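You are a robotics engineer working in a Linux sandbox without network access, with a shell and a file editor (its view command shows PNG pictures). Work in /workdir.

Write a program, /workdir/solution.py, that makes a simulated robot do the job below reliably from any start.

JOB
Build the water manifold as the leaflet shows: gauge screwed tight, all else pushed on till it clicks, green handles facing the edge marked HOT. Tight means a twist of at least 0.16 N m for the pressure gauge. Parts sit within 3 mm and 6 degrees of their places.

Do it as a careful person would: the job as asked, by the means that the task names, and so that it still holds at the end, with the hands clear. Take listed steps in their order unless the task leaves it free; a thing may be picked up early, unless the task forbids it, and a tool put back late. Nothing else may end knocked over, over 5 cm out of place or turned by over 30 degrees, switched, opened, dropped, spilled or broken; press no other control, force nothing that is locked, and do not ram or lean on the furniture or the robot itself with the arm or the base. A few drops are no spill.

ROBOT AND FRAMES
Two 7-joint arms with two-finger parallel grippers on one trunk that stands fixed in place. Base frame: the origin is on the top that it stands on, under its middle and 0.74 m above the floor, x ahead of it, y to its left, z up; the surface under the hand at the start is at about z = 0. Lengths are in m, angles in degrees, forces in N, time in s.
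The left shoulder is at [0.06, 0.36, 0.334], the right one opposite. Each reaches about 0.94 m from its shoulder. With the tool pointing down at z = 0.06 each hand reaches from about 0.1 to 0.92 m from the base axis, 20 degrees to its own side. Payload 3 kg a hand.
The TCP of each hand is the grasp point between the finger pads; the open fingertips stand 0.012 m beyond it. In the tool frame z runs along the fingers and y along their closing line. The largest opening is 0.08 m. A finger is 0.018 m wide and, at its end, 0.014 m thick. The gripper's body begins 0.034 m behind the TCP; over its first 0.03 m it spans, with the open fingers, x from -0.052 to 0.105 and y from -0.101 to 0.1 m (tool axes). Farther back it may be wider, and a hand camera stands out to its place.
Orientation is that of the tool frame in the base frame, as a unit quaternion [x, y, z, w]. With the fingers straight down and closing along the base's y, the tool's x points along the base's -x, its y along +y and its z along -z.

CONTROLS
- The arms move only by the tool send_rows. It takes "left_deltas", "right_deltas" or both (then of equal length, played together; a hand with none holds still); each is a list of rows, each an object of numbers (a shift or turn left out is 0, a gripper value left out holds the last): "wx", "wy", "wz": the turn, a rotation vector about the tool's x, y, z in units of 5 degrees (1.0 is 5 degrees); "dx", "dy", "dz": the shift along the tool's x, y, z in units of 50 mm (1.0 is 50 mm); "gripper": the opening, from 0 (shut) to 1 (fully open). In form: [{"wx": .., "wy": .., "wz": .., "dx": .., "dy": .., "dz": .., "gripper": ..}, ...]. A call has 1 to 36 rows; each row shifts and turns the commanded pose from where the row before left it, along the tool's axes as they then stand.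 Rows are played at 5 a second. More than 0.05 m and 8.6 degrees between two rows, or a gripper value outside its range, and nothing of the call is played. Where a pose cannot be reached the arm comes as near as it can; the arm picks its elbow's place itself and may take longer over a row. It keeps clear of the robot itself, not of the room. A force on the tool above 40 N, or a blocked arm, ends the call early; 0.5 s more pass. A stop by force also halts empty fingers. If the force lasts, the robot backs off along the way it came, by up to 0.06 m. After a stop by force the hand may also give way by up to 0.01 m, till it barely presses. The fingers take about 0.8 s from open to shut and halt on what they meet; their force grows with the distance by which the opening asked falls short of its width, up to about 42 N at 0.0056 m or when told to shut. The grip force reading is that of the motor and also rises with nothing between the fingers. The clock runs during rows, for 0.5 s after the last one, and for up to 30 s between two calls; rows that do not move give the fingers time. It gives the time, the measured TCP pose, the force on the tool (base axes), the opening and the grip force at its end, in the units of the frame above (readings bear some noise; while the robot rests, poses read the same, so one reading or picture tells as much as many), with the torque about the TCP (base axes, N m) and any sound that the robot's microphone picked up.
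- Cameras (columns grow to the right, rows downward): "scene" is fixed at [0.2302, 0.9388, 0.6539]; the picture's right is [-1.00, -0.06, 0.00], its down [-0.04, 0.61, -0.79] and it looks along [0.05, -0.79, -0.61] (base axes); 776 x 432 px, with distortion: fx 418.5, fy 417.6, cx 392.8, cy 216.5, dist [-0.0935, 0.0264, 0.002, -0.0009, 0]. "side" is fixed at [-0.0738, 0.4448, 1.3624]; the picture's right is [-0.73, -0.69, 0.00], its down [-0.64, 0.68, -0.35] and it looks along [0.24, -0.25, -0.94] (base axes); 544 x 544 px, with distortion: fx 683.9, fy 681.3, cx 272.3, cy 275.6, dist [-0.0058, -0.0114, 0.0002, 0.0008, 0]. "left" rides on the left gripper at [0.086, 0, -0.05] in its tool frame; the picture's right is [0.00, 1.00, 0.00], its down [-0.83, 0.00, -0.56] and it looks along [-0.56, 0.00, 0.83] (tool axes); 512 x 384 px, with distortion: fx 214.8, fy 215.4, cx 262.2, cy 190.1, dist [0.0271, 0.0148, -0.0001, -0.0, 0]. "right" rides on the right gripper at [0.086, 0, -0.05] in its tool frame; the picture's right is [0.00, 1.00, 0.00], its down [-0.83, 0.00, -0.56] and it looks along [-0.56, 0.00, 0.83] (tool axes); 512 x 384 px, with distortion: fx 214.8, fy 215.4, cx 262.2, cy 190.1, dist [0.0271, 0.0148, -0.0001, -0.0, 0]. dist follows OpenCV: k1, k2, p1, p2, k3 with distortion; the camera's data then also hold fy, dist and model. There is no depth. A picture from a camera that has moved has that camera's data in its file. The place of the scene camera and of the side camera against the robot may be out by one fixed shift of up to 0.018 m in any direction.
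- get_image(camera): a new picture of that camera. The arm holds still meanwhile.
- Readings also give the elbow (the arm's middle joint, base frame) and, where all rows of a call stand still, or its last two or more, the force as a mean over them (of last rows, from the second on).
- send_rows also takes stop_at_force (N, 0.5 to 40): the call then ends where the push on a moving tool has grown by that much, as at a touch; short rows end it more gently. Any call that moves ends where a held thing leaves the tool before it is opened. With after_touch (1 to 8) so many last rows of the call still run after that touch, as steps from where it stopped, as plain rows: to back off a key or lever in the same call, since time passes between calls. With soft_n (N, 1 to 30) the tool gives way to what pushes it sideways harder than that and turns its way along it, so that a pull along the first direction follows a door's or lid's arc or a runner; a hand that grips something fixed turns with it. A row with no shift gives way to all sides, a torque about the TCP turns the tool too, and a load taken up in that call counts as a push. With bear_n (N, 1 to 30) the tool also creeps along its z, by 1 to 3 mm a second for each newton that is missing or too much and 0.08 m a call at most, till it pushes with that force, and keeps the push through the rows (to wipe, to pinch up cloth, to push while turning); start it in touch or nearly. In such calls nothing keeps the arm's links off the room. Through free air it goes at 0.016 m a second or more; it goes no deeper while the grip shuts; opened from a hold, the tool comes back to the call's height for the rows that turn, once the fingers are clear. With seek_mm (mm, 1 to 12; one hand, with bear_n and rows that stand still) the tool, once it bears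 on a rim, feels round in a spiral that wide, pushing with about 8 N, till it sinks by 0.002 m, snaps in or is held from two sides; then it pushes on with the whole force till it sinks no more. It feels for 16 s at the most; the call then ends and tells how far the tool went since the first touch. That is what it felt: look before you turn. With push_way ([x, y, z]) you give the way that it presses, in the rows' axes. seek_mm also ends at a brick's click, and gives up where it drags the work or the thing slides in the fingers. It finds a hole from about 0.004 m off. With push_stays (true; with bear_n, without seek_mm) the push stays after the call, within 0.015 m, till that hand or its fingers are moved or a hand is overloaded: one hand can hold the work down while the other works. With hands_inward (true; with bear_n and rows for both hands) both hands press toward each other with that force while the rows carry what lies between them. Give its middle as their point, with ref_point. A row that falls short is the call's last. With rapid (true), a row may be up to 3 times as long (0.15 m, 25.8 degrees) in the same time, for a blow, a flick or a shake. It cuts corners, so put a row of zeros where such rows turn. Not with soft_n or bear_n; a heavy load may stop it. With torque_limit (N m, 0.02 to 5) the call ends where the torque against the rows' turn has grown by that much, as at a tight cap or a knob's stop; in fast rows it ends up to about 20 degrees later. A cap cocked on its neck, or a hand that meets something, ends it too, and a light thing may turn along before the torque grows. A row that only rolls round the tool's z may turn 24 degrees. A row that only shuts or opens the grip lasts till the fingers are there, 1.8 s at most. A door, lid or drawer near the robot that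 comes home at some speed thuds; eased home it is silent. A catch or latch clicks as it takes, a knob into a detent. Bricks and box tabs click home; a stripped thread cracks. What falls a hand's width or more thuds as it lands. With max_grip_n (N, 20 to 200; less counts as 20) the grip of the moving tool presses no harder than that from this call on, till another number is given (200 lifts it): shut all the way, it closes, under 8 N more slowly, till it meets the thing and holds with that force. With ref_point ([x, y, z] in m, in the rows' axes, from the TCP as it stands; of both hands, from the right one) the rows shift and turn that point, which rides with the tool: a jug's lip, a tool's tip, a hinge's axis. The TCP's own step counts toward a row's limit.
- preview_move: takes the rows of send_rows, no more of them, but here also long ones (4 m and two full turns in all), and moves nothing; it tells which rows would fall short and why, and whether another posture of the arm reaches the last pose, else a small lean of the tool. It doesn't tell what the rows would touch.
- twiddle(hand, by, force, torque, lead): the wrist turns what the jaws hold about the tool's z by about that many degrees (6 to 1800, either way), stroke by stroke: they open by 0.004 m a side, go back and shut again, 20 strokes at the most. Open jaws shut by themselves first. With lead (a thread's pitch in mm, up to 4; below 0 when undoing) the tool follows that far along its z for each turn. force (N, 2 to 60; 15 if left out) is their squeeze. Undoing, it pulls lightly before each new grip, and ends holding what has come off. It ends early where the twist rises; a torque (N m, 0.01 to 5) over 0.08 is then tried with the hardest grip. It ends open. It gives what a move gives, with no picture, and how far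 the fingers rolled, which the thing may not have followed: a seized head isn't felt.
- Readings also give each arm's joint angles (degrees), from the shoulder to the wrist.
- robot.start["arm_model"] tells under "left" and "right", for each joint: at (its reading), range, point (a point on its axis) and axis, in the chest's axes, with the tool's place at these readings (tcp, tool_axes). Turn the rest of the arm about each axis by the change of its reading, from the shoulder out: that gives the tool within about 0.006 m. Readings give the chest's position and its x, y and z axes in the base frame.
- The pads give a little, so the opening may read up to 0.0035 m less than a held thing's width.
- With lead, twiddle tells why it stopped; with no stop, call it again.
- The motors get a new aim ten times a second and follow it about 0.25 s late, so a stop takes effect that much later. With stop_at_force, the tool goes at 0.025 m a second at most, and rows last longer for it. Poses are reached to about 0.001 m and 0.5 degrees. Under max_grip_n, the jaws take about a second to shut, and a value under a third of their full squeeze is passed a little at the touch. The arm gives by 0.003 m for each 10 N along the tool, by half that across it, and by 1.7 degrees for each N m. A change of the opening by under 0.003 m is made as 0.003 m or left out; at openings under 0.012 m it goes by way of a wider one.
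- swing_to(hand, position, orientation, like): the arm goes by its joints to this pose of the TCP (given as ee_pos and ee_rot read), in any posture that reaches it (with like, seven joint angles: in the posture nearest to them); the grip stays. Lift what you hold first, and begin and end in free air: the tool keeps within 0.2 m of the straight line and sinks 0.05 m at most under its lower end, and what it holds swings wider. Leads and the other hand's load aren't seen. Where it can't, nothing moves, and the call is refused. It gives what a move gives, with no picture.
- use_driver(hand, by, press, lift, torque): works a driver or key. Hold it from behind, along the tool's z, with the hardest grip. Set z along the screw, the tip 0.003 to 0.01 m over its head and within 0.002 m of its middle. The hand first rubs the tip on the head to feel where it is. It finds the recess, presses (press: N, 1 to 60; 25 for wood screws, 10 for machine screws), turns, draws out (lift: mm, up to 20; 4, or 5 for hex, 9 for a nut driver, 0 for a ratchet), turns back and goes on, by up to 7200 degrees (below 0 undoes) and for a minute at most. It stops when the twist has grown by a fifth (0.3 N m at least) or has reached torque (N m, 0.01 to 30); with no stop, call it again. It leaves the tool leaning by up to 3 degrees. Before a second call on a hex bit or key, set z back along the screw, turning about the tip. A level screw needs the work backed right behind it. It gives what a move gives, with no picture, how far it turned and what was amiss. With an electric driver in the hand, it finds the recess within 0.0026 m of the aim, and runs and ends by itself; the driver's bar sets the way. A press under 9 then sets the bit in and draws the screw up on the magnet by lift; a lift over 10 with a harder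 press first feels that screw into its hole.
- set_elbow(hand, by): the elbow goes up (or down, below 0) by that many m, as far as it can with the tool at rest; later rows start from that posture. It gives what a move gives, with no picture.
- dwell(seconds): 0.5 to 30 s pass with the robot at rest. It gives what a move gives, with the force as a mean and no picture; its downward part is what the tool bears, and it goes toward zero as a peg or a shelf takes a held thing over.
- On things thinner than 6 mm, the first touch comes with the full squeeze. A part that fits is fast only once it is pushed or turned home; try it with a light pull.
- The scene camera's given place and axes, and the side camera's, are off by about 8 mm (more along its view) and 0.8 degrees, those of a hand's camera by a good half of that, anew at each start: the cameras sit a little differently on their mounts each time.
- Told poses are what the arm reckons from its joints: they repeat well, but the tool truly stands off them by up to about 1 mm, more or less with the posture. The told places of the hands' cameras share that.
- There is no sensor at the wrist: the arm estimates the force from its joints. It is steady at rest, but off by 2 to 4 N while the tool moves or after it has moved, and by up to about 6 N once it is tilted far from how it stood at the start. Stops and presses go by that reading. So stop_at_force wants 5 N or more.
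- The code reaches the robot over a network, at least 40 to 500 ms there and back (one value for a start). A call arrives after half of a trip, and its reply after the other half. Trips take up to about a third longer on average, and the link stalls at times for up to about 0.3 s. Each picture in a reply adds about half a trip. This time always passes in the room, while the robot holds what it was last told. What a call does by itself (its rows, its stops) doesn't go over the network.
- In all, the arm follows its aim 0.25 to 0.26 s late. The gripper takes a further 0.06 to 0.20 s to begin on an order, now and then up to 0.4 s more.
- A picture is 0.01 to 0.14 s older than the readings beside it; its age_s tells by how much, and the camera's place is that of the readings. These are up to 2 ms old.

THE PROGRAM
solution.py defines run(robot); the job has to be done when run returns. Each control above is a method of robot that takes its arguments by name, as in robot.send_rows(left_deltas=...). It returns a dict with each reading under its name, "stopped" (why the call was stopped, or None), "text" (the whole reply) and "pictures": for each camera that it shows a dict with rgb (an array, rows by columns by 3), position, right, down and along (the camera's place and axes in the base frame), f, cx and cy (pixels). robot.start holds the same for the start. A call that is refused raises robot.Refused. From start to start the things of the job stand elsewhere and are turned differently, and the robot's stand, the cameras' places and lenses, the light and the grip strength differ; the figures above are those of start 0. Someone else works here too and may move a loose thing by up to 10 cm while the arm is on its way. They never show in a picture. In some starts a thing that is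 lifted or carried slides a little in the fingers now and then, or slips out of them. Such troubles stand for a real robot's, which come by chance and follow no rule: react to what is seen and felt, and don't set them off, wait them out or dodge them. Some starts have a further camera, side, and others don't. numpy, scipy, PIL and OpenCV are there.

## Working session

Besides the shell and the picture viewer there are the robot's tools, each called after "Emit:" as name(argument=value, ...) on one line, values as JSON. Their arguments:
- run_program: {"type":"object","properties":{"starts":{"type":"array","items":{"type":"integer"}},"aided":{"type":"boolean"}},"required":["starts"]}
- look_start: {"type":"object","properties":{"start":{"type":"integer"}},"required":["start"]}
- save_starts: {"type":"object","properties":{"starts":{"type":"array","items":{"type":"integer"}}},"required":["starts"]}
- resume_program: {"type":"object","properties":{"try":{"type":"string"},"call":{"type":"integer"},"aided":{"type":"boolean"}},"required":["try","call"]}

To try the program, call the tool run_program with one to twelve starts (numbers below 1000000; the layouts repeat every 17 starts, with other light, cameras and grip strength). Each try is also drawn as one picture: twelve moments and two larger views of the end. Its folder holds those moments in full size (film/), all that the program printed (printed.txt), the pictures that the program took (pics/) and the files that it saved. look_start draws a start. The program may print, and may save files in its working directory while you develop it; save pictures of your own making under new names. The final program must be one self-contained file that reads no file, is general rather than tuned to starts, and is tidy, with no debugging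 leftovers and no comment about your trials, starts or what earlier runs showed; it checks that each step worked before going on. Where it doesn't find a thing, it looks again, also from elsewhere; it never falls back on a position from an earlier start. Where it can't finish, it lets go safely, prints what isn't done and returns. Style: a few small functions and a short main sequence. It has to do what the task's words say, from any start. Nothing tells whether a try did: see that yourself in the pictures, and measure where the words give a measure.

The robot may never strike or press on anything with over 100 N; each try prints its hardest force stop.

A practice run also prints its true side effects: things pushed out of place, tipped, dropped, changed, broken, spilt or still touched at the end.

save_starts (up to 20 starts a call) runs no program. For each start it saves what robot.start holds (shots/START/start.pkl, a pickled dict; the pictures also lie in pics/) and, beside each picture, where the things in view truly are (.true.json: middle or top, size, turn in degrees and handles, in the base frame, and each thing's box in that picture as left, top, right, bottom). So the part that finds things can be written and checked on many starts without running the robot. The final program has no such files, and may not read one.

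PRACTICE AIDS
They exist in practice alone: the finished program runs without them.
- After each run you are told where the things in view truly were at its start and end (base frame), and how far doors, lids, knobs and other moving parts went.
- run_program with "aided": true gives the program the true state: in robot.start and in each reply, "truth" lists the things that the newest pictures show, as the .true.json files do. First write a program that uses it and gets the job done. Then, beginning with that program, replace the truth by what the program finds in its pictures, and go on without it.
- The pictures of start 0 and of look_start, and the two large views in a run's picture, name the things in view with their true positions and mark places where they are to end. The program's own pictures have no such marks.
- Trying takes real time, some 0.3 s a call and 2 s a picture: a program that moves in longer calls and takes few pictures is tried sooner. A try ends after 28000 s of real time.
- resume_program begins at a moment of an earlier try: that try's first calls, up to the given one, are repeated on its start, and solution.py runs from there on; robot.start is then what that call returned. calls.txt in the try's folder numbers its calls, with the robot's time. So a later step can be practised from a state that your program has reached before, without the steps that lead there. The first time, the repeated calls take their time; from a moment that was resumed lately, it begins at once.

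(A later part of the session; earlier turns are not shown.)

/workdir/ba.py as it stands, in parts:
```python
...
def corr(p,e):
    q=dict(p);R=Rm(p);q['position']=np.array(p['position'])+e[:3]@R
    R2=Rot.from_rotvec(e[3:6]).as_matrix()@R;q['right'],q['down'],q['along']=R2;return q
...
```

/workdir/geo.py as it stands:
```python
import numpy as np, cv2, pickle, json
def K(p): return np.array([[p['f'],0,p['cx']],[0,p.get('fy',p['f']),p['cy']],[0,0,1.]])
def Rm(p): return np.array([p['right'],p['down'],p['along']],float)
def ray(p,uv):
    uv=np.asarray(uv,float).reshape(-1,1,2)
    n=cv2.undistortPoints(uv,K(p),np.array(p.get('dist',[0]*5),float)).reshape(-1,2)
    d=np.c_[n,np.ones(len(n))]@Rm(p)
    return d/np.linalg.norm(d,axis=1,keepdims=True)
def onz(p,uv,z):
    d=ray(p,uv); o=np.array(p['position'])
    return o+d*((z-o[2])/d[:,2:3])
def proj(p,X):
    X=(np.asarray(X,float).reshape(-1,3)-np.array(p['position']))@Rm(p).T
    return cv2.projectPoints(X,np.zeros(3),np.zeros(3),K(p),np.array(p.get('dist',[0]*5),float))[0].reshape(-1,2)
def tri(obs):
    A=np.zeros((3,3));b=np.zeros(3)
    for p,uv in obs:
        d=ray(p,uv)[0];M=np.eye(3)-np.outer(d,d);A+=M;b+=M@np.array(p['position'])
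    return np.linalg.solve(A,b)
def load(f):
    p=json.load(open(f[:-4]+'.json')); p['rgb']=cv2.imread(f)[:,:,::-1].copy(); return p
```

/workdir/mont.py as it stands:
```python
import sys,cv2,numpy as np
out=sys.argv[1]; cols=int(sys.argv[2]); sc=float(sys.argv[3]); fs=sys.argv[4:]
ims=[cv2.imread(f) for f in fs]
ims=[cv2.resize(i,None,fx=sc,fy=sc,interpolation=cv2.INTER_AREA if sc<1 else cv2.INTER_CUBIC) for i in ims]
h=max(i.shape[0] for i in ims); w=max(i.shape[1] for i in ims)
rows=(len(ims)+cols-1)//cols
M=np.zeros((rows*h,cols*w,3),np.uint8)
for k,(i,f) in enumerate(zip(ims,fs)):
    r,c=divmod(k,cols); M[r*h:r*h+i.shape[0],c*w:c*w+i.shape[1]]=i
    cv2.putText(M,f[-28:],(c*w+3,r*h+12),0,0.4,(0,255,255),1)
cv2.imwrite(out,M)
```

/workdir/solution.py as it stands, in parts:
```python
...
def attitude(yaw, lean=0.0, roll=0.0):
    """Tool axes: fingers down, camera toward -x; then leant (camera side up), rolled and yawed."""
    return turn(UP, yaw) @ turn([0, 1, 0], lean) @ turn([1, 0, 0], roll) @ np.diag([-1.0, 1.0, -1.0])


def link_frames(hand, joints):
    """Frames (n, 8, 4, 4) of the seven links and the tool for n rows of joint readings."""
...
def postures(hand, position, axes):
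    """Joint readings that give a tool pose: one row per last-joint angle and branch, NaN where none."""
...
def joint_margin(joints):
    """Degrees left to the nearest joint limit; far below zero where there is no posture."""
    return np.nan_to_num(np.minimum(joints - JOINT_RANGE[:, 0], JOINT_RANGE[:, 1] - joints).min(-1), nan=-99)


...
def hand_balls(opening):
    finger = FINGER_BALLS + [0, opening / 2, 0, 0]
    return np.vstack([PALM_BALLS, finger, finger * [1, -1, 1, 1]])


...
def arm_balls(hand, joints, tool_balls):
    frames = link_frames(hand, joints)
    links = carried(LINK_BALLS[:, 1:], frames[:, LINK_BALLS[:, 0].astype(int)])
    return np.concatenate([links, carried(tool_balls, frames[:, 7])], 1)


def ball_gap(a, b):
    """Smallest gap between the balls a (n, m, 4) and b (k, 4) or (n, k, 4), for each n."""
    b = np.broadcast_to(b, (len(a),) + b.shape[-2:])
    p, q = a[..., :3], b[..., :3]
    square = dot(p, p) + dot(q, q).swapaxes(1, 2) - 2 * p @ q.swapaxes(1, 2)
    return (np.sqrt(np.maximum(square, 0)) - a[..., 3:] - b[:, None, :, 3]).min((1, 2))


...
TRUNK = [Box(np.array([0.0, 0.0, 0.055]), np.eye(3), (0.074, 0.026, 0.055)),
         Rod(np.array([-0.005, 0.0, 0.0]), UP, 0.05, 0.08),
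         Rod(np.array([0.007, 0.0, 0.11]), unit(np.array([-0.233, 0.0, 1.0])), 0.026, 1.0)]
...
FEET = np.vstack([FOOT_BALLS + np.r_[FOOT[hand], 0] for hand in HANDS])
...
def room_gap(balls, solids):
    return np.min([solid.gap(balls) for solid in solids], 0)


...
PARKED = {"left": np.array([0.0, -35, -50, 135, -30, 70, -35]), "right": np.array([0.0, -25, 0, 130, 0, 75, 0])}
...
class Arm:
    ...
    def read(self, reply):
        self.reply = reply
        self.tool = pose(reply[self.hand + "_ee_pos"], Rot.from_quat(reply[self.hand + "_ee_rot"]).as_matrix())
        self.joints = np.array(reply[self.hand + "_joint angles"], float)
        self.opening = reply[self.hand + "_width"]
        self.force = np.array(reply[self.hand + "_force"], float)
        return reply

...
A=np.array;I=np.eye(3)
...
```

Emit:
run_program(starts=[11], aided=true)

```text
start 11: the program crashed; ended at 68 s after 54 calls; force stops 0; side effects: manifold cold arrestor0 is still touched; picture: runs/009_start11/film.png
truly, at the start (base frame, m): copper hammer arrestor middle [0.235, -0.195, 0.053], turned -98.0 degrees; green-handled valve middle [0.092, 0.02, 0.03], turned -95.0 degrees; red pipe stub middle [0.23, 0.58, 0.05], turned -90.0 degrees; brass end stop middle [0.193, 0.449, 0.015], turned -86.0 degrees; green-handled valve middle [0.187, -0.053, 0.03], turned -96.0 degrees; red pipe stub middle [0.285, 0.53, 0.05], turned -90.0 degrees; green-handled valve middle [0.286, -0.044, 0.03], turned -88.0 degrees; red pipe stub middle [0.34, 0.58, 0.05], turned -90.0 degrees; brass end stop middle [0.422, 0.427, 0.015], turned -97.0 degrees; copper hammer arrestor middle [0.3, -0.195, 0.053], turned -98.0 degrees; green-handled valve middle [0.242, -0.108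, 0.03], turned -116.0 degrees; blue pipe stub middle [0.23, 0.53, 0.05], turned -90.0 degrees; green-handled valve middle [0.411, -0.066, 0.03], turned -56.0 degrees; blue pipe stub middle [0.285, 0.58, 0.05], turned -90.0 degrees; green-handled valve middle [0.316, -0.115, 0.03], turned -73.0 degrees; blue pipe stub middle [0.34, 0.53, 0.05], turned -90.0 degrees
truly, at the end (base frame, m): copper hammer arrestor middle [0.235, -0.195, 0.053], turned -98.0 degrees; green-handled valve middle [0.092, 0.02, 0.03], turned -95.0 degrees; red pipe stub middle [0.23, 0.58, 0.05], turned -90.0 degrees; brass end stop middle [0.193, 0.449, 0.015], turned -86.0 degrees; green-handled valve middle [0.357, 0.219, 0.09], turned -90.0 degrees; red pipe stub middle [0.285, 0.53, 0.05], turned -90.0 degrees; green-handled valve middle [0.357, 0.277, 0.09], turned -90.0 degrees; red pipe stub middle [0.34, 0.58, 0.05], turned -90.0 degrees; brass end stop middle [0.422, 0.427, 0.015], turned -97.0 degrees; copper hammer arrestor middle [0.301, -0.195, 0.104], turned -98.0 degrees; green-handled valve middle [0.242, -0.108, 0.03], turned -116.0 degrees; blue pipe stub middle [0.23, 0.53, 0.05], turned -90.0 degrees; green-handled valve middle [0.411, -0.066, 0.03], turned -56.0 degrees; blue pipe stub middle [0.285, 0.58, 0.05], turned -90.0 degrees; green-handled valve middle [0.316, -0.115, 0.03], turned -73.0 degrees; blue pipe stub middle [0.34, 0.53, 0.05], turned -90.0 degrees
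ld from two sides; the commande']
pull t 25.3 [363.2 276.8 108.7] F [ 2.3  1.  -6.7] T [0.06, -0.1, 0.02] w 0.0259 29.7 []
open t 26.8 [363.2 276.9 108.8] F [ 1.4 -1.3  0.4] T [0.04, -0.04, -0.03] w 0.038 0.0 []
posture [-46.  25.  96. 160.   1.  39.  59.] 1.3
grip t 38.1 [192.3 -53.9  50.1] F [-0.7 -0.8  0.3] T [0.09, -0.3, -0.16] w 0.026 30.0 []
posture [50. 40.  7. 85. 21. 74. 47.] 0.61
above t 47.3 [363.8 220.7 135.8] F [ 0.8  0.1 -1.4] T [-0.04, -0.19, -0.07] w 0.026 30.3 []
touch t 49.3 [364.3 220.2 126.4] F [ 1.7 -0.2 -1.6] T [0.08, -0.16, -0.13] w 0.026 29.8 ['stopped in row 5 (right hand): the force on the tool changed by as much as was asked; the comma']
seek t 54.0 [362.8 219.  109. ] F [ 1.4 -1.8 -1.8] T [0.02, 0.06, -0.02] w 0.026 29.7 ['the right tool went since the first touch: [-0.0018, -0.0007, -0.013]', 'heard: snap', 'stopped in row 3 (right hand): it sank and bears again, or is held from two sides; the commande']
pull t 55.2 [362.7 218.9 109.1] F [  4.1   2.3 -11.2] T [0.18, -0.03, -0.02] w 0.026 30.7 []
open t 56.7 [362.7 219.  109.1] F [ 1.3 -1.2 -1.2] T [0.07, 0.04, -0.03] w 0.038 0.1 []
posture [-25. -58.  80. 169.  74.  61. -13.] 2.89
grip t 66.5 [ 299.  -194.6   87.7] F [ 0.3 -2.5  0.3] T [0.36, -0.23, 0.07] w 0.0215 29.8 []
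posture None inf
Traceback (most recent call last):
  File "solution.py", line 383, in run
    v=near(b,300,-195);pick(R,v,.088,attitude(0,0),.05);push(R,[.267,.335,.079],.088,attitude(0),(-2,0,0))
                                                        ~~~~^^^^^^^^^^^^^^^^^^^^^^^^^^^^^^^^^^^^^^^^^^^^^^
  File "solution.py", line 369, in push
    reach(a,[shifted(g,h*UP) for h in np.linspace(.035,-.015,4)]);pic(a)
    ~~~~~^^^^^^^^^^^^^^^^^^^^^^^^^^^^^^^^^^^^^^^^^^^^^^^^^^^^^^^^
  File "solution.py", line 361, in reach
    j,c=a.posture_for(frames,hand_balls(op or a.opening),a.bench.solids());print('posture',None if j is None else j.round(),round(c,2));a.travel(j)
                                                                                                                                        ~~~~~~~~^^^
  File "solution.py", line 307, in travel
    if np.abs(goal - self.joints).max() < 0.5:
              ~~~~~^~~~~~~~~~~~~
TypeError: unsupported operand type(s) for -: 'NoneType' and 'float'
```

```bash
cd /workdir; cat > t.py <<'E'
exec(open('solution.py').read())
np.set_printoptions(suppress=True,linewidth=200,precision=3)
for yaw in (0,90):
  J=postures('right',A([.267,.335,.2]),attitude(yaw));J=J[joint_margin(J)>10][::4]
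  balls=arm_balls('right',J,hand_balls(.022));far=balls[:,20:]
  print(J.round(), ball_gap(far,FEET),ball_gap(far[:,3:],balls[:,:11]),ball_gap(balls[:,5:],arm_balls('left',PARKED['left'],hand_balls(.08))[0,1:]),room_gap(balls[:,10:],TRUNK))
E
python3 t.py; F=($(ls runs/009_start11/pics/*.png | grep -v 000_)); echo ${F[@]##*/}; python3 mont.py v/a.png 4 0.9 ${F[0]} ${F[2]} ${F[3]} ${F[5]} ${F[6]} ${F[10]} ${F[12]} ${F[16]}
```

```text
[[ 119.   84.  -93.   76.   85.   94.   43.]
 [ 100.   45.  -37.   80.   28.   64.   59.]
 [  70.   39.    4.   81.   -3.   60.   75.]
 [  42.   49.   45.   79.  -35.   67.   91.]
 [ -61.  -84.   87.   76.   85.   94.   43.]
 [ -80.  -45.  143.   80.   28.   64.   59.]
 [-144.  -54. -124.   78.  -45.   71.   95.]] [0.101 0.101 0.101 0.101 0.101 0.101 0.101] [0.397 0.383 0.368 0.355 0.397 0.383 0.353] [-0.027  0.011  0.023  0.041 -0.027  0.011  0.041] [-0.044  0.032  0.117  0.209 -0.044  0.032  0.234]
[[ 118.   71.  -78.   77.   69.   83.  -45.]
 [  97.   44.  -32.   80.   24.   63.  -29.]
 [  66.   39.    9.   81.   -7.   60.  -13.]
 [  39.   51.   50.   79.  -40.   68.    3.]
 [ -66.  -60.  116.   78.   53.   75.  -41.]
 [-129.  -43. -150.   80.  -23.   63.   -5.]
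 [-151.  -68. -105.   77.  -65.   81.   11.]] [0.096 0.096 0.096 0.096 0.096 0.096 0.096] [0.396 0.381 0.366 0.354 0.392 0.36  0.349] [-0.009  0.012  0.025  0.046  0.002  0.036  0.046] [-0.034  0.042  0.128  0.221 -0.018  0.173  0.254]
006_right.png 009_right.png 012_right.png 015_right.png 018_right.png 022_right.png 026_right.png 033_right.png 036_right.png 038_right.png 043_right.png 046_right.png 050_right.png 054_right.png 059_right.png 063_right.png 065_right.png
```

View /workdir/v/a.png

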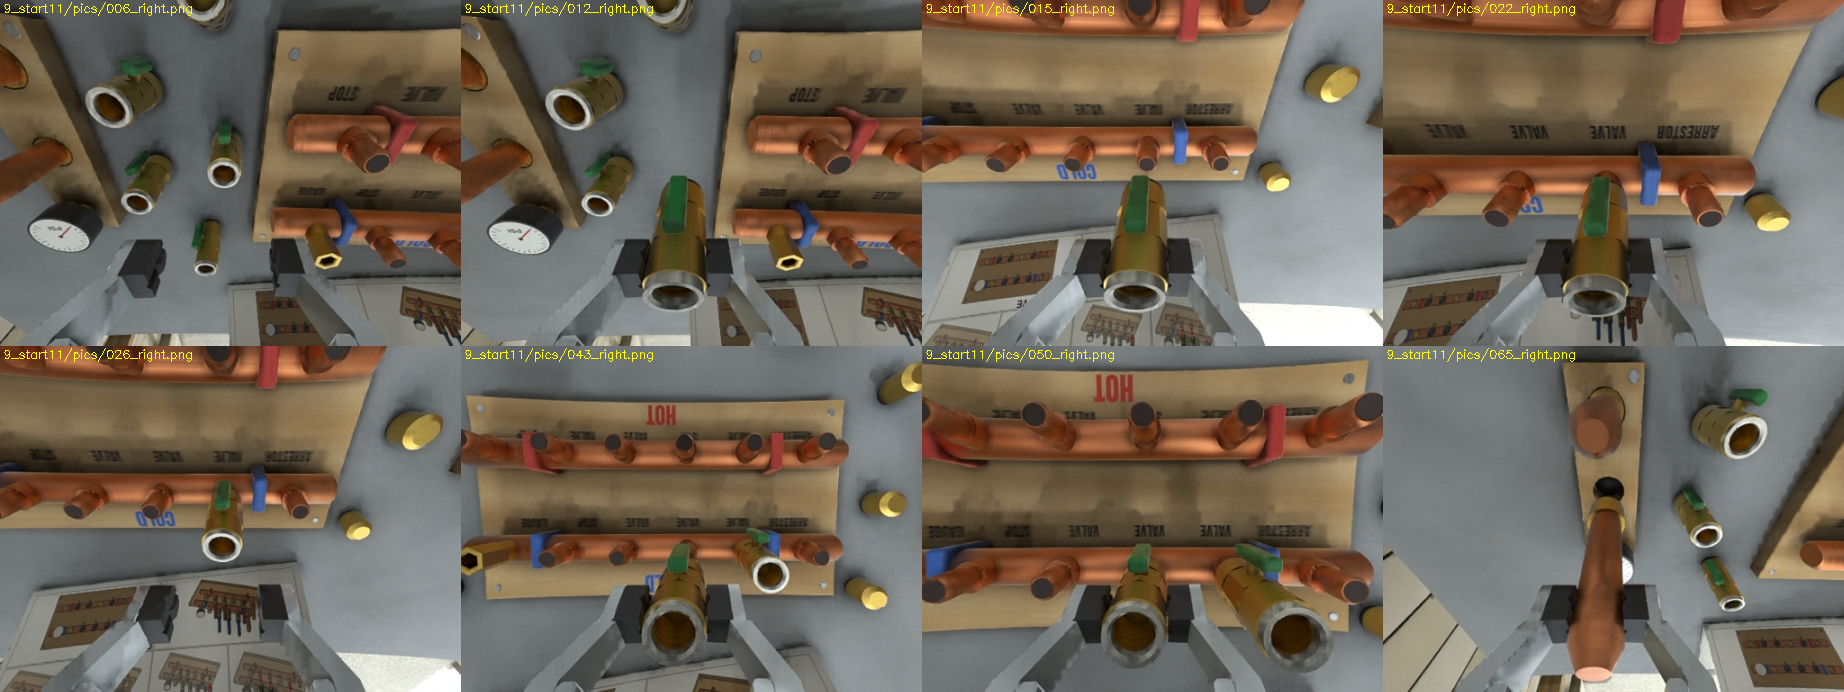

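```bash
cd /workdir; cat > t.py <<'E'
exec(open('solution.py').read())
from ba import corr,load,tri,onz
np.set_printoptions(suppress=True,linewidth=200,precision=3)
e=np.r_[np.array([9.06,0.81,8.54])/1e3,np.radians([-0.21,0.02,-0.3])]
G=lambda n:corr(load(f'runs/005_start11/pics/{n:03d}_right.png'),e)
print(tri([(G(24),(253.3,229.0)),(G(27),(255.3,215.0))])*1e3)
print(tri([(G(3),np.array((126,264))/1.1-.05),(G(8),np.array((1260-1126,92))/1.1-.05),(G(17),np.array((743-563,694-422))/1.1-.05)])*1e3)
J=postures('right',A([.267,.335,.2]),attitude(0));J=J[joint_margin(J)>50]
balls=arm_balls('right',J,hand_balls(.022))
for pk in ([0,-35,-50,135,-30,70,-35],[0,-35,-80,140,-35,50,-35],[0,-25,-90,145,-25,40,-35],[0,-20,-90,135,-20,45,-35],[-20,-25,-70,145,-25,45,-35]):
    print(pk,link_frames('left',A(pk))[0,7,:3,2:].T.ravel(),ball_gap(balls[:,5:],arm_balls('left',A(pk),hand_balls(.08))[0,1:]))
E
python3 t.py
```

```text
[ 369.869 -195.439   54.426]
[364.616  41.921  74.75 ]
[0, -35, -50, 135, -30, 70, -35] [-0.002  0.046 -0.999  0.291  0.735  0.366] [0.011 0.013 0.015]
[0, -35, -80, 140, -35, 50, -35] [ 0.15   0.01  -0.989  0.154  0.821  0.238] [0.011 0.013 0.015]
[0, -25, -90, 145, -25, 40, -35] [ 0.16  -0.038 -0.986  0.103  0.805  0.176] [0.011 0.013 0.015]
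[0, -20, -90, 135, -20, 45, -35] [ 0.104  0.03  -0.994  0.067  0.864  0.23 ] [0.011 0.013 0.015]
[-20, -25, -70, 145, -25, 45, -35] [ 0.105  0.028 -0.994  0.08   0.808  0.231] [-0.008 -0.006 -0.004]
```

```bash
cd /workdir && ls && ls runs && cat mk.sh && cat src/00_head.py src/10_kin.py
```

```text
ba.py
bf.py
dump.py
geo.py
kin.py
kin2.py
kinpart.py
mk.sh
mont.py
ov.py
p1.py
p2.py
p3.py
p4.py
p5.py
pics
plib.py
runs
shots
solution.py
src
start0
t.py
v
002_start0
003_start0
004_start11
005_start11
006_start11
007_start11
008_start11
009_start11
#!/bin/bash
# usage: mk.sh file...   (concatenate into solution.py)
cat "$@" > /workdir/solution.py
"""Builds the water manifold of the leaflet with two arms and their hand cameras."""
import itertools
from dataclasses import dataclass, field

import cv2
import numpy as np
from scipy import ndimage
from scipy.optimize import least_squares
from scipy.spatial.transform import Rotation as Rot


# ---------------------------------------------------------------- kinematics

UP = np.array([0.0, 0.0, 1.0])
HANDS = ("right", "left")
MIRROR = {"left": -1, "right": 1}
FOOT = {"left": np.array([0.06, 0.36, 0.0]), "right": np.array([0.06, -0.36, 0.0])}
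JOINT_RANGE = np.array([[-164, 164], [-99, 99], [-164, 164], [6, 174], [-164, 164], [-33, 179], [-209, 119]])
LINKS = [(0, .334, 0), (0, 0, -90), (0, .316, 90), (.0825, 0, 90), (-.0825, .384, -90), (0, 0, 90), (.088, 0, 90)]
TOOL_LENGTH = 0.207


def unit(v):
    return v / np.linalg.norm(v, axis=-1, keepdims=True)


def dot(a, b):
    return (a * b).sum(-1, keepdims=True)


def turn(axis, degrees):
    return Rot.from_rotvec(unit(np.asarray(axis, float)) * np.radians(degrees)).as_matrix()


def angle_between(a, b):
    return np.degrees(np.arccos(np.clip(unit(a) @ unit(b), -1, 1)))


def attitude(yaw, lean=0.0, roll=0.0):
    """Tool axes: fingers down, camera toward -x; then leant (camera side up), rolled and yawed."""
    return turn(UP, yaw) @ turn([0, 1, 0], lean) @ turn([1, 0, 0], roll) @ np.diag([-1.0, 1.0, -1.0])


def link_frames(hand, joints):
    """Frames (n, 8, 4, 4) of the seven links and the tool for n rows of joint readings."""
    side = MIRROR[hand]
    q = np.radians(np.atleast_2d(joints) * [side, 1, side, -1, side, -1, side] + [0, 0, 0, 0, 0, 180, 0])
    frame = np.tile(np.eye(4), (len(q), 1, 1))
    frame[:, :3, 3] = FOOT[hand]
    frames = []
    for (a, d, twist), c, s in zip(LINKS, np.cos(q.T), np.sin(q.T)):
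        fixed, joint = np.eye(4), np.tile(np.eye(4), (len(q), 1, 1))
        fixed[:3, :3], fixed[0, 3] = turn([1, 0, 0], twist), a
        joint[:, 0, 0], joint[:, 0, 1], joint[:, 1, 0], joint[:, 1, 1], joint[:, 2, 3] = c, -s, s, c, d
        frame = frame @ fixed @ joint
        frames.append(frame)
    tool = np.diag([-1.0, -1.0, 1.0, 1.0])
    tool[2, 3] = TOOL_LENGTH
    return np.stack(frames + [frame @ tool], 1)


def postures(hand, position, axes):
    """Joint readings that give a tool pose: one row per last-joint angle and branch, NaN where none."""
    side = MIRROR[hand]
    last = np.arange(JOINT_RANGE[6, 0] + 4, JOINT_RANGE[6, 1] - 3, 4)
    wrist_branch = np.repeat([1, 1, -1, -1], len(last))[:, None]
    shoulder_branch = np.repeat([1, -1, 1, -1], len(last))[:, None]
    q7 = np.radians(side * np.tile(last, 4))[:, None]
    x6, y6 = -np.cos(q7) * axes[:, 0] + np.sin(q7) * axes[:, 1], -axes[:, 2]
    back = FOOT[hand] + 0.334 * UP - (position + TOOL_LENGTH * y6 - 0.088 * x6)
    upper, lower = np.hypot(.316, .0825), np.hypot(.384, .0825)
    with np.errstate(invalid="ignore", divide="ignore"):
        q4 = np.arccos((upper ** 2 + lower ** 2 - dot(back, back)) / (2 * upper * lower))
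        q4 += np.arctan2(.316, .0825) + np.arctan2(.384, .0825) - 2 * np.pi
        across = .0825 - .0825 * np.cos(q4) - .316 * np.sin(q4)
        along = -.384 + .0825 * np.sin(q4) - .316 * np.cos(q4)
        a, b = dot(back, x6), dot(back, y6)
        q6 = np.arctan2(a, b) + wrist_branch * np.arccos(along / np.hypot(a, b))
        y4, x5 = np.sin(q6) * x6 + np.cos(q6) * y6, np.cos(q6) * x6 - np.sin(q6) * y6
        x4 = (back - along * y4) / across
        q5 = np.arctan2(-dot(x5, np.cross(x4, y4)), dot(x5, x4))
        x3, z3 = np.cos(q4) * x4 - np.sin(q4) * y4, np.sin(q4) * x4 + np.cos(q4) * y4
        q2 = shoulder_branch * np.arccos(np.clip(z3[:, 2:], -1, 1))
        q1 = np.arctan2(shoulder_branch * z3[:, 1:2], shoulder_branch * z3[:, :1])
        z2 = np.c_[-np.sin(q1), np.cos(q1), 0 * q1]
        q3 = np.arctan2(dot(x3, z2), dot(x3, np.cross(z2, z3)))
        q6 = (q6 + 1) % (2 * np.pi) - 1
    return np.degrees(np.c_[side * q1, q2, side * q3, -q4, side * q5, np.pi - q6, side * q7])


def joint_margin(joints):
    """Degrees left to the nearest joint limit; far below zero where there is no posture."""
    return np.nan_to_num(np.minimum(joints - JOINT_RANGE[:, 0], JOINT_RANGE[:, 1] - joints).min(-1), nan=-99)
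```

```bash
cd /workdir && cat src/20_body.py src/40_arm.py
```

```text
# ---------------------------------------------------------------- clearance

# The robot as balls (x, y, z, radius): its foot, and per link in that link's frame.
FOOT_BALLS = np.array([(0, 0, 0, .072), (0, 0, .035, .068), (0, 0, .07, .064), (0, 0, .1, .06), (0, 0, .13, .057),
                       (-.07, .03, .02, .07), (-.07, -.03, .02, .07)])
LINK_BALLS = np.array([
    (0, 0, 0, -.17, .057), (0, 0, -.015, -.12, .06), (0, 0, -.045, -.07, .06), (0, 0, -.072, 0, .058),
    (0, 0, -.03, 0, .06), (1, 0, 0, .03, .06), (1, 0, 0, .072, .058), (1, 0, -.07, .045, .06),
    (1, 0, -.12, .015, .06), (1, 0, -.17, 0, .057), (2, 0, 0, -.1, .057), (2, .02, .015, -.06, .06),
    (2, .05, .035, -.03, .058), (2, .0825, .055, 0, .057), (3, 0, 0, 0, .057), (3, 0, 0, .055, .057),
    (3, -.04, .035, .035, .058), (3, -.065, .06, .015, .058), (3, -.0825, .095, 0, .057), (4, 0, 0, -.23, .057),
    (4, 0, .035, -.18, .05), (4, 0, .06, -.13, .045), (4, 0, .07, -.09, .045), (4, 0, .075, -.045, .047),
    (4, 0, .08, 0, .05), (4, 0, .035, 0, .052), (5, 0, 0, .005, .05), (5, .045, .005, .005, .048),
    (5, .088, -.01, 0, .046), (5, .088, .038, 0, .046)])
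PALM_BALLS = np.array(
    [(x, y, -.044, .01) for x in (-.01, .01) for y in np.linspace(-.092, .092, 17)]
    + [(0, y, z, .025) for z in (-.066, -.09) for y in np.linspace(-.078, .078, 9)]
    + [(-.042, y, z, .01) for y in (-.01, .01) for z in (-.044, -.058, -.072)]
    + [(.088, 0, -.06, .02), (.065, 0, -.078, .012), (.045, 0, -.092, .012)]
    + [(0, 0, -.132, .045), (0, 0, -.165, .045), (0, .06, -.122, .03), (0, -.06, -.122, .03)])
FINGER_BALLS = np.array([(-.003, .007, .005, .007), (.003, .007, .005, .007), (0, .009, -.006, .009),
                         (0, .013, -.017, .011), (0, .017, -.028, .011)])


def hand_balls(opening):
    finger = FINGER_BALLS + [0, opening / 2, 0, 0]
    return np.vstack([PALM_BALLS, finger, finger * [1, -1, 1, 1]])


def carried(balls, frames):
    """Balls (m, 4) moved by frames (n, 4, 4) or (n, m, 4, 4)."""
    frames = frames if frames.ndim == 4 else frames[:, None]
    centres = np.einsum("...ij,...j->...i", frames[..., :3, :3], balls[:, :3]) + frames[..., :3, 3]
    return np.concatenate([centres, np.broadcast_to(balls[:, 3:], centres.shape[:2] + (1,))], -1)


def arm_balls(hand, joints, tool_balls):
    frames = link_frames(hand, joints)
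    links = carried(LINK_BALLS[:, 1:], frames[:, LINK_BALLS[:, 0].astype(int)])
    return np.concatenate([links, carried(tool_balls, frames[:, 7])], 1)


def ball_gap(a, b):
    """Smallest gap between the balls a (n, m, 4) and b (k, 4) or (n, k, 4), for each n."""
    b = np.broadcast_to(b, (len(a),) + b.shape[-2:])
    p, q = a[..., :3], b[..., :3]
    square = dot(p, p) + dot(q, q).swapaxes(1, 2) - 2 * p @ q.swapaxes(1, 2)
    return (np.sqrt(np.maximum(square, 0)) - a[..., 3:] - b[:, None, :, 3]).min((1, 2))


def solid_gap(outside, radii):
    """Smallest gap from balls to a solid, given how far their centres lie outside it along each of its axes."""
    return (np.linalg.norm(np.maximum(outside, 0), axis=-1) + np.minimum(outside.max(-1), 0) - radii).min(-1)


@dataclass(eq=False)
class Box:
    centre: np.ndarray
    axes: np.ndarray
    half: tuple

    def gap(self, balls):
        return solid_gap(np.abs((balls[..., :3] - self.centre) @ self.axes) - self.half, balls[..., 3])


@dataclass(eq=False)
class Rod:
    foot: np.ndarray
    axis: np.ndarray
    radius: float
    length: float

    def gap(self, balls):
        offset = balls[..., :3] - self.foot
        along = offset @ self.axis
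        out = np.sqrt(np.maximum((offset ** 2).sum(-1) - along ** 2, 0)) - self.radius
        return solid_gap(np.stack([out, np.abs(along - self.length / 2) - self.length / 2], -1), balls[..., 3])


TABLE = Box(-UP, np.eye(3), (3, 3, 1))
TRUNK = [Box(np.array([0.0, 0.0, 0.055]), np.eye(3), (0.074, 0.026, 0.055)),
         Rod(np.array([-0.005, 0.0, 0.0]), UP, 0.05, 0.08),
         Rod(np.array([0.007, 0.0, 0.11]), unit(np.array([-0.233, 0.0, 1.0])), 0.026, 1.0)]
WORKSPACE_SIDES = [Box(np.array([0.0, y, 0.0]), np.eye(3), (3, 1, 3)) for y in (-1.62, 1.9)]
FEET = np.vstack([FOOT_BALLS + np.r_[FOOT[hand], 0] for hand in HANDS])
FOOT_ROOM, ARM_ROOM, SELF_ROOM = 0.043, 0.055, 0.02  # what the robot keeps free round itself


def room_gap(balls, solids):
    return np.min([solid.gap(balls) for solid in solids], 0)


# ---------------------------------------------------------------- moving an arm

PARKED = {"left": np.array([0.0, -35, -50, 135, -30, 70, -35]), "right": np.array([0.0, -25, 0, 130, 0, 75, 0])}
OPEN = 0.08


class Trouble(Exception):
    """A step did not work; it may be tried again."""


def pose(position, axes):
    frame = np.eye(4)
    frame[:3, :3], frame[:3, 3] = axes, position
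    return frame


def shifted(frame, by):
    return pose(frame[:3, 3] + by, frame[:3, :3])


class Arm:
    def __init__(self, robot, hand, bench):
        self.robot, self.hand, self.bench = robot, hand, bench
        self.mount_error = np.zeros(6)
        self.load = None
        self.read(robot.start)

    @property
    def other(self):
        return self.bench.arms[HANDS[self.hand == "right"]]

    def read(self, reply):
        self.reply = reply
        self.tool = pose(reply[self.hand + "_ee_pos"], Rot.from_quat(reply[self.hand + "_ee_rot"]).as_matrix())
        self.joints = np.array(reply[self.hand + "_joint angles"], float)
        self.opening = reply[self.hand + "_width"]
        self.force = np.array(reply[self.hand + "_force"], float)
        return reply

    def tool_balls(self, opening=None):
        balls = hand_balls(self.opening if opening is None else opening)
        return balls if self.load is None else np.vstack([balls, self.load])

    def clearance(self, joints, tool_balls, solids, other_joints=None):
        """Free room round the arm in each posture, beyond what the robot itself keeps free."""
        balls = arm_balls(self.hand, joints, tool_balls)
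        other = self.other.joints if other_joints is None else other_joints
        far = balls[:, 20:len(LINK_BALLS) + len(PALM_BALLS) + 2 * len(FINGER_BALLS)]
        return np.min([room_gap(balls[:, 10:], solids), ball_gap(far, FEET) - FOOT_ROOM,
                       ball_gap(far[:, 3:], balls[:, :11]) - SELF_ROOM,
                       ball_gap(balls[:, 5:], arm_balls(self.other.hand, other, hand_balls(OPEN))[0, 1:]) - ARM_ROOM], 0)

    def posture_for(self, frames, tool_balls, solids, room=0.002):
        """The best posture at the first tool frame from which the arm can follow all of them, and its cost."""
        track = np.stack([postures(self.hand, f[:3, 3], f[:3, :3]) for f in frames], 1)
        margin = joint_margin(track).min(1)
        usable = (margin > 3) & (np.abs(np.diff(track, axis=1)).max((1, 2), initial=0) < 25)
        track, margin = track[usable], margin[usable]
        first = np.abs(track[:, 0])
        cost = 0.15 * np.maximum(15 - margin, 0) + 0.008 * first[:, [2, 4]].sum(1) + 0.004 * first[:, [0, 6]].sum(1)
        for k in np.argsort(cost)[:24:3]:
            if self.clearance(track[k], tool_balls, solids, PARKED[self.other.hand]).min() > room:
                return track[k, 0], cost[k]
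        return None, np.inf

    def route(self, goal):
        """Postures that lead to the goal by straight, free joint moves (two trees grown toward each other)."""
        solids, balls = self.bench.solids(), self.tool_balls()
        ends = np.array([self.joints, goal])
        at_ends = self.clearance(ends, balls, solids)

        def free(a, b):
            steps = np.linspace(a, b, int(np.abs(b - a).max() / 2) + 2)
            away = np.abs(steps[:, None] - ends).max(2)
            need = np.minimum(0.02, (np.minimum(at_ends, 0.02) - 0.002 + 0.001 * np.maximum(away - 2, 0)).min(1))
            return all((self.clearance(steps[k::4], balls, solids) >= need[k::4]).all() for k in range(min(4, len(steps))))

        rng = np.random.default_rng(int(self.reply["time_s"] * 10))
        trees, path = ([[ends[0]]], [[ends[1]]]), list(ends)
        for attempt in itertools.count():
            if attempt == 0 and free(*ends):
                break
            if attempt > 1500:
                raise Trouble("no free way for the %s arm" % self.hand)
            side = attempt % 2
            aim = ends[0] + rng.uniform(-0.2, 1.2) * (ends[1] - ends[0]) + rng.normal(0, rng.uniform(10, 50), 7)
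            aim = np.clip(aim, JOINT_RANGE[:, 0] + 4, JOINT_RANGE[:, 1] - 4)
            branch = min(trees[side], key=lambda b: np.linalg.norm(b[-1] - aim))
            node = branch[-1] + (aim - branch[-1]) * min(1, 45 / np.linalg.norm(aim - branch[-1]))
            if free(branch[-1], node):
                trees[side].append(branch + [node])
                facing = min(trees[1 - side], key=lambda b: np.linalg.norm(b[-1] - node))
                if free(node, facing[-1]):
                    path = (branch + [node] + facing[::-1])[::1 - 2 * side]
                    break
        short, k = [path[0]], 0
        while k < len(path) - 1:
            k = next(j for j in range(len(path) - 1, k, -1) if j == k + 1 or free(path[k], path[j]))
            short.append(path[k])
        return short

    def swing(self, joints, splits=3):
        """One straight joint move, halved where it is long or the robot refuses it."""
        frame = link_frames(self.hand, joints)[0, 7]
        if np.abs(joints - self.joints).max() <= 70 or not splits:
            try:
                reply = self.read(self.robot.swing_to(
                    hand=self.hand, position=frame[:3, 3].tolist(), like=joints.tolist(),
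                    orientation=Rot.from_matrix(frame[:3, :3]).as_quat().tolist()))
                if reply["stopped"]:
                    raise Trouble(reply["stopped"])
                return
            except self.robot.Refused as refusal:
                if not splits:
                    raise Trouble(str(refusal))
        self.swing((self.joints + joints) / 2, splits - 1)
        self.swing(joints, splits - 1)

    def travel(self, goal):
        if np.abs(goal - self.joints).max() < 0.5:
            return
        if np.abs(self.other.joints - PARKED[self.other.hand]).max() > 10 and goal is not PARKED[self.hand]:
            self.other.travel(PARKED[self.other.hand])
        for joints in self.route(goal)[1:]:
            self.swing(joints)

    def rows(self, frame, step=0.03):
        """Rows that lead the tool straight to the frame."""
        axes, way = self.tool[:3, :3], frame[:3, 3] - self.tool[:3, 3]
        spin = Rot.from_matrix(axes.T @ frame[:3, :3]).as_rotvec(degrees=True)
        count = int(min(30, np.ceil(max(np.linalg.norm(way) / step, np.linalg.norm(spin) / 7, 1))))
        rows = []
        for _ in range(count):
            values = np.r_[axes.T @ way / count / 0.05, spin / count / 5]
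            rows.append(dict(zip(("dx", "dy", "dz", "wx", "wy", "wz"), values.tolist())))
            axes = axes @ Rot.from_rotvec(spin / count, degrees=True).as_matrix()
        return rows

    def send(self, rows, **options):
        return self.read(self.robot.send_rows(**{self.hand + "_deltas": rows}, **options))

    def line(self, frame, step=0.03, **options):
        return self.send(self.rows(frame, step), **options)

    def set_opening(self, opening, **options):
        return self.send([{"gripper": float(np.clip(opening / OPEN, 0, 1))}], **options)
```

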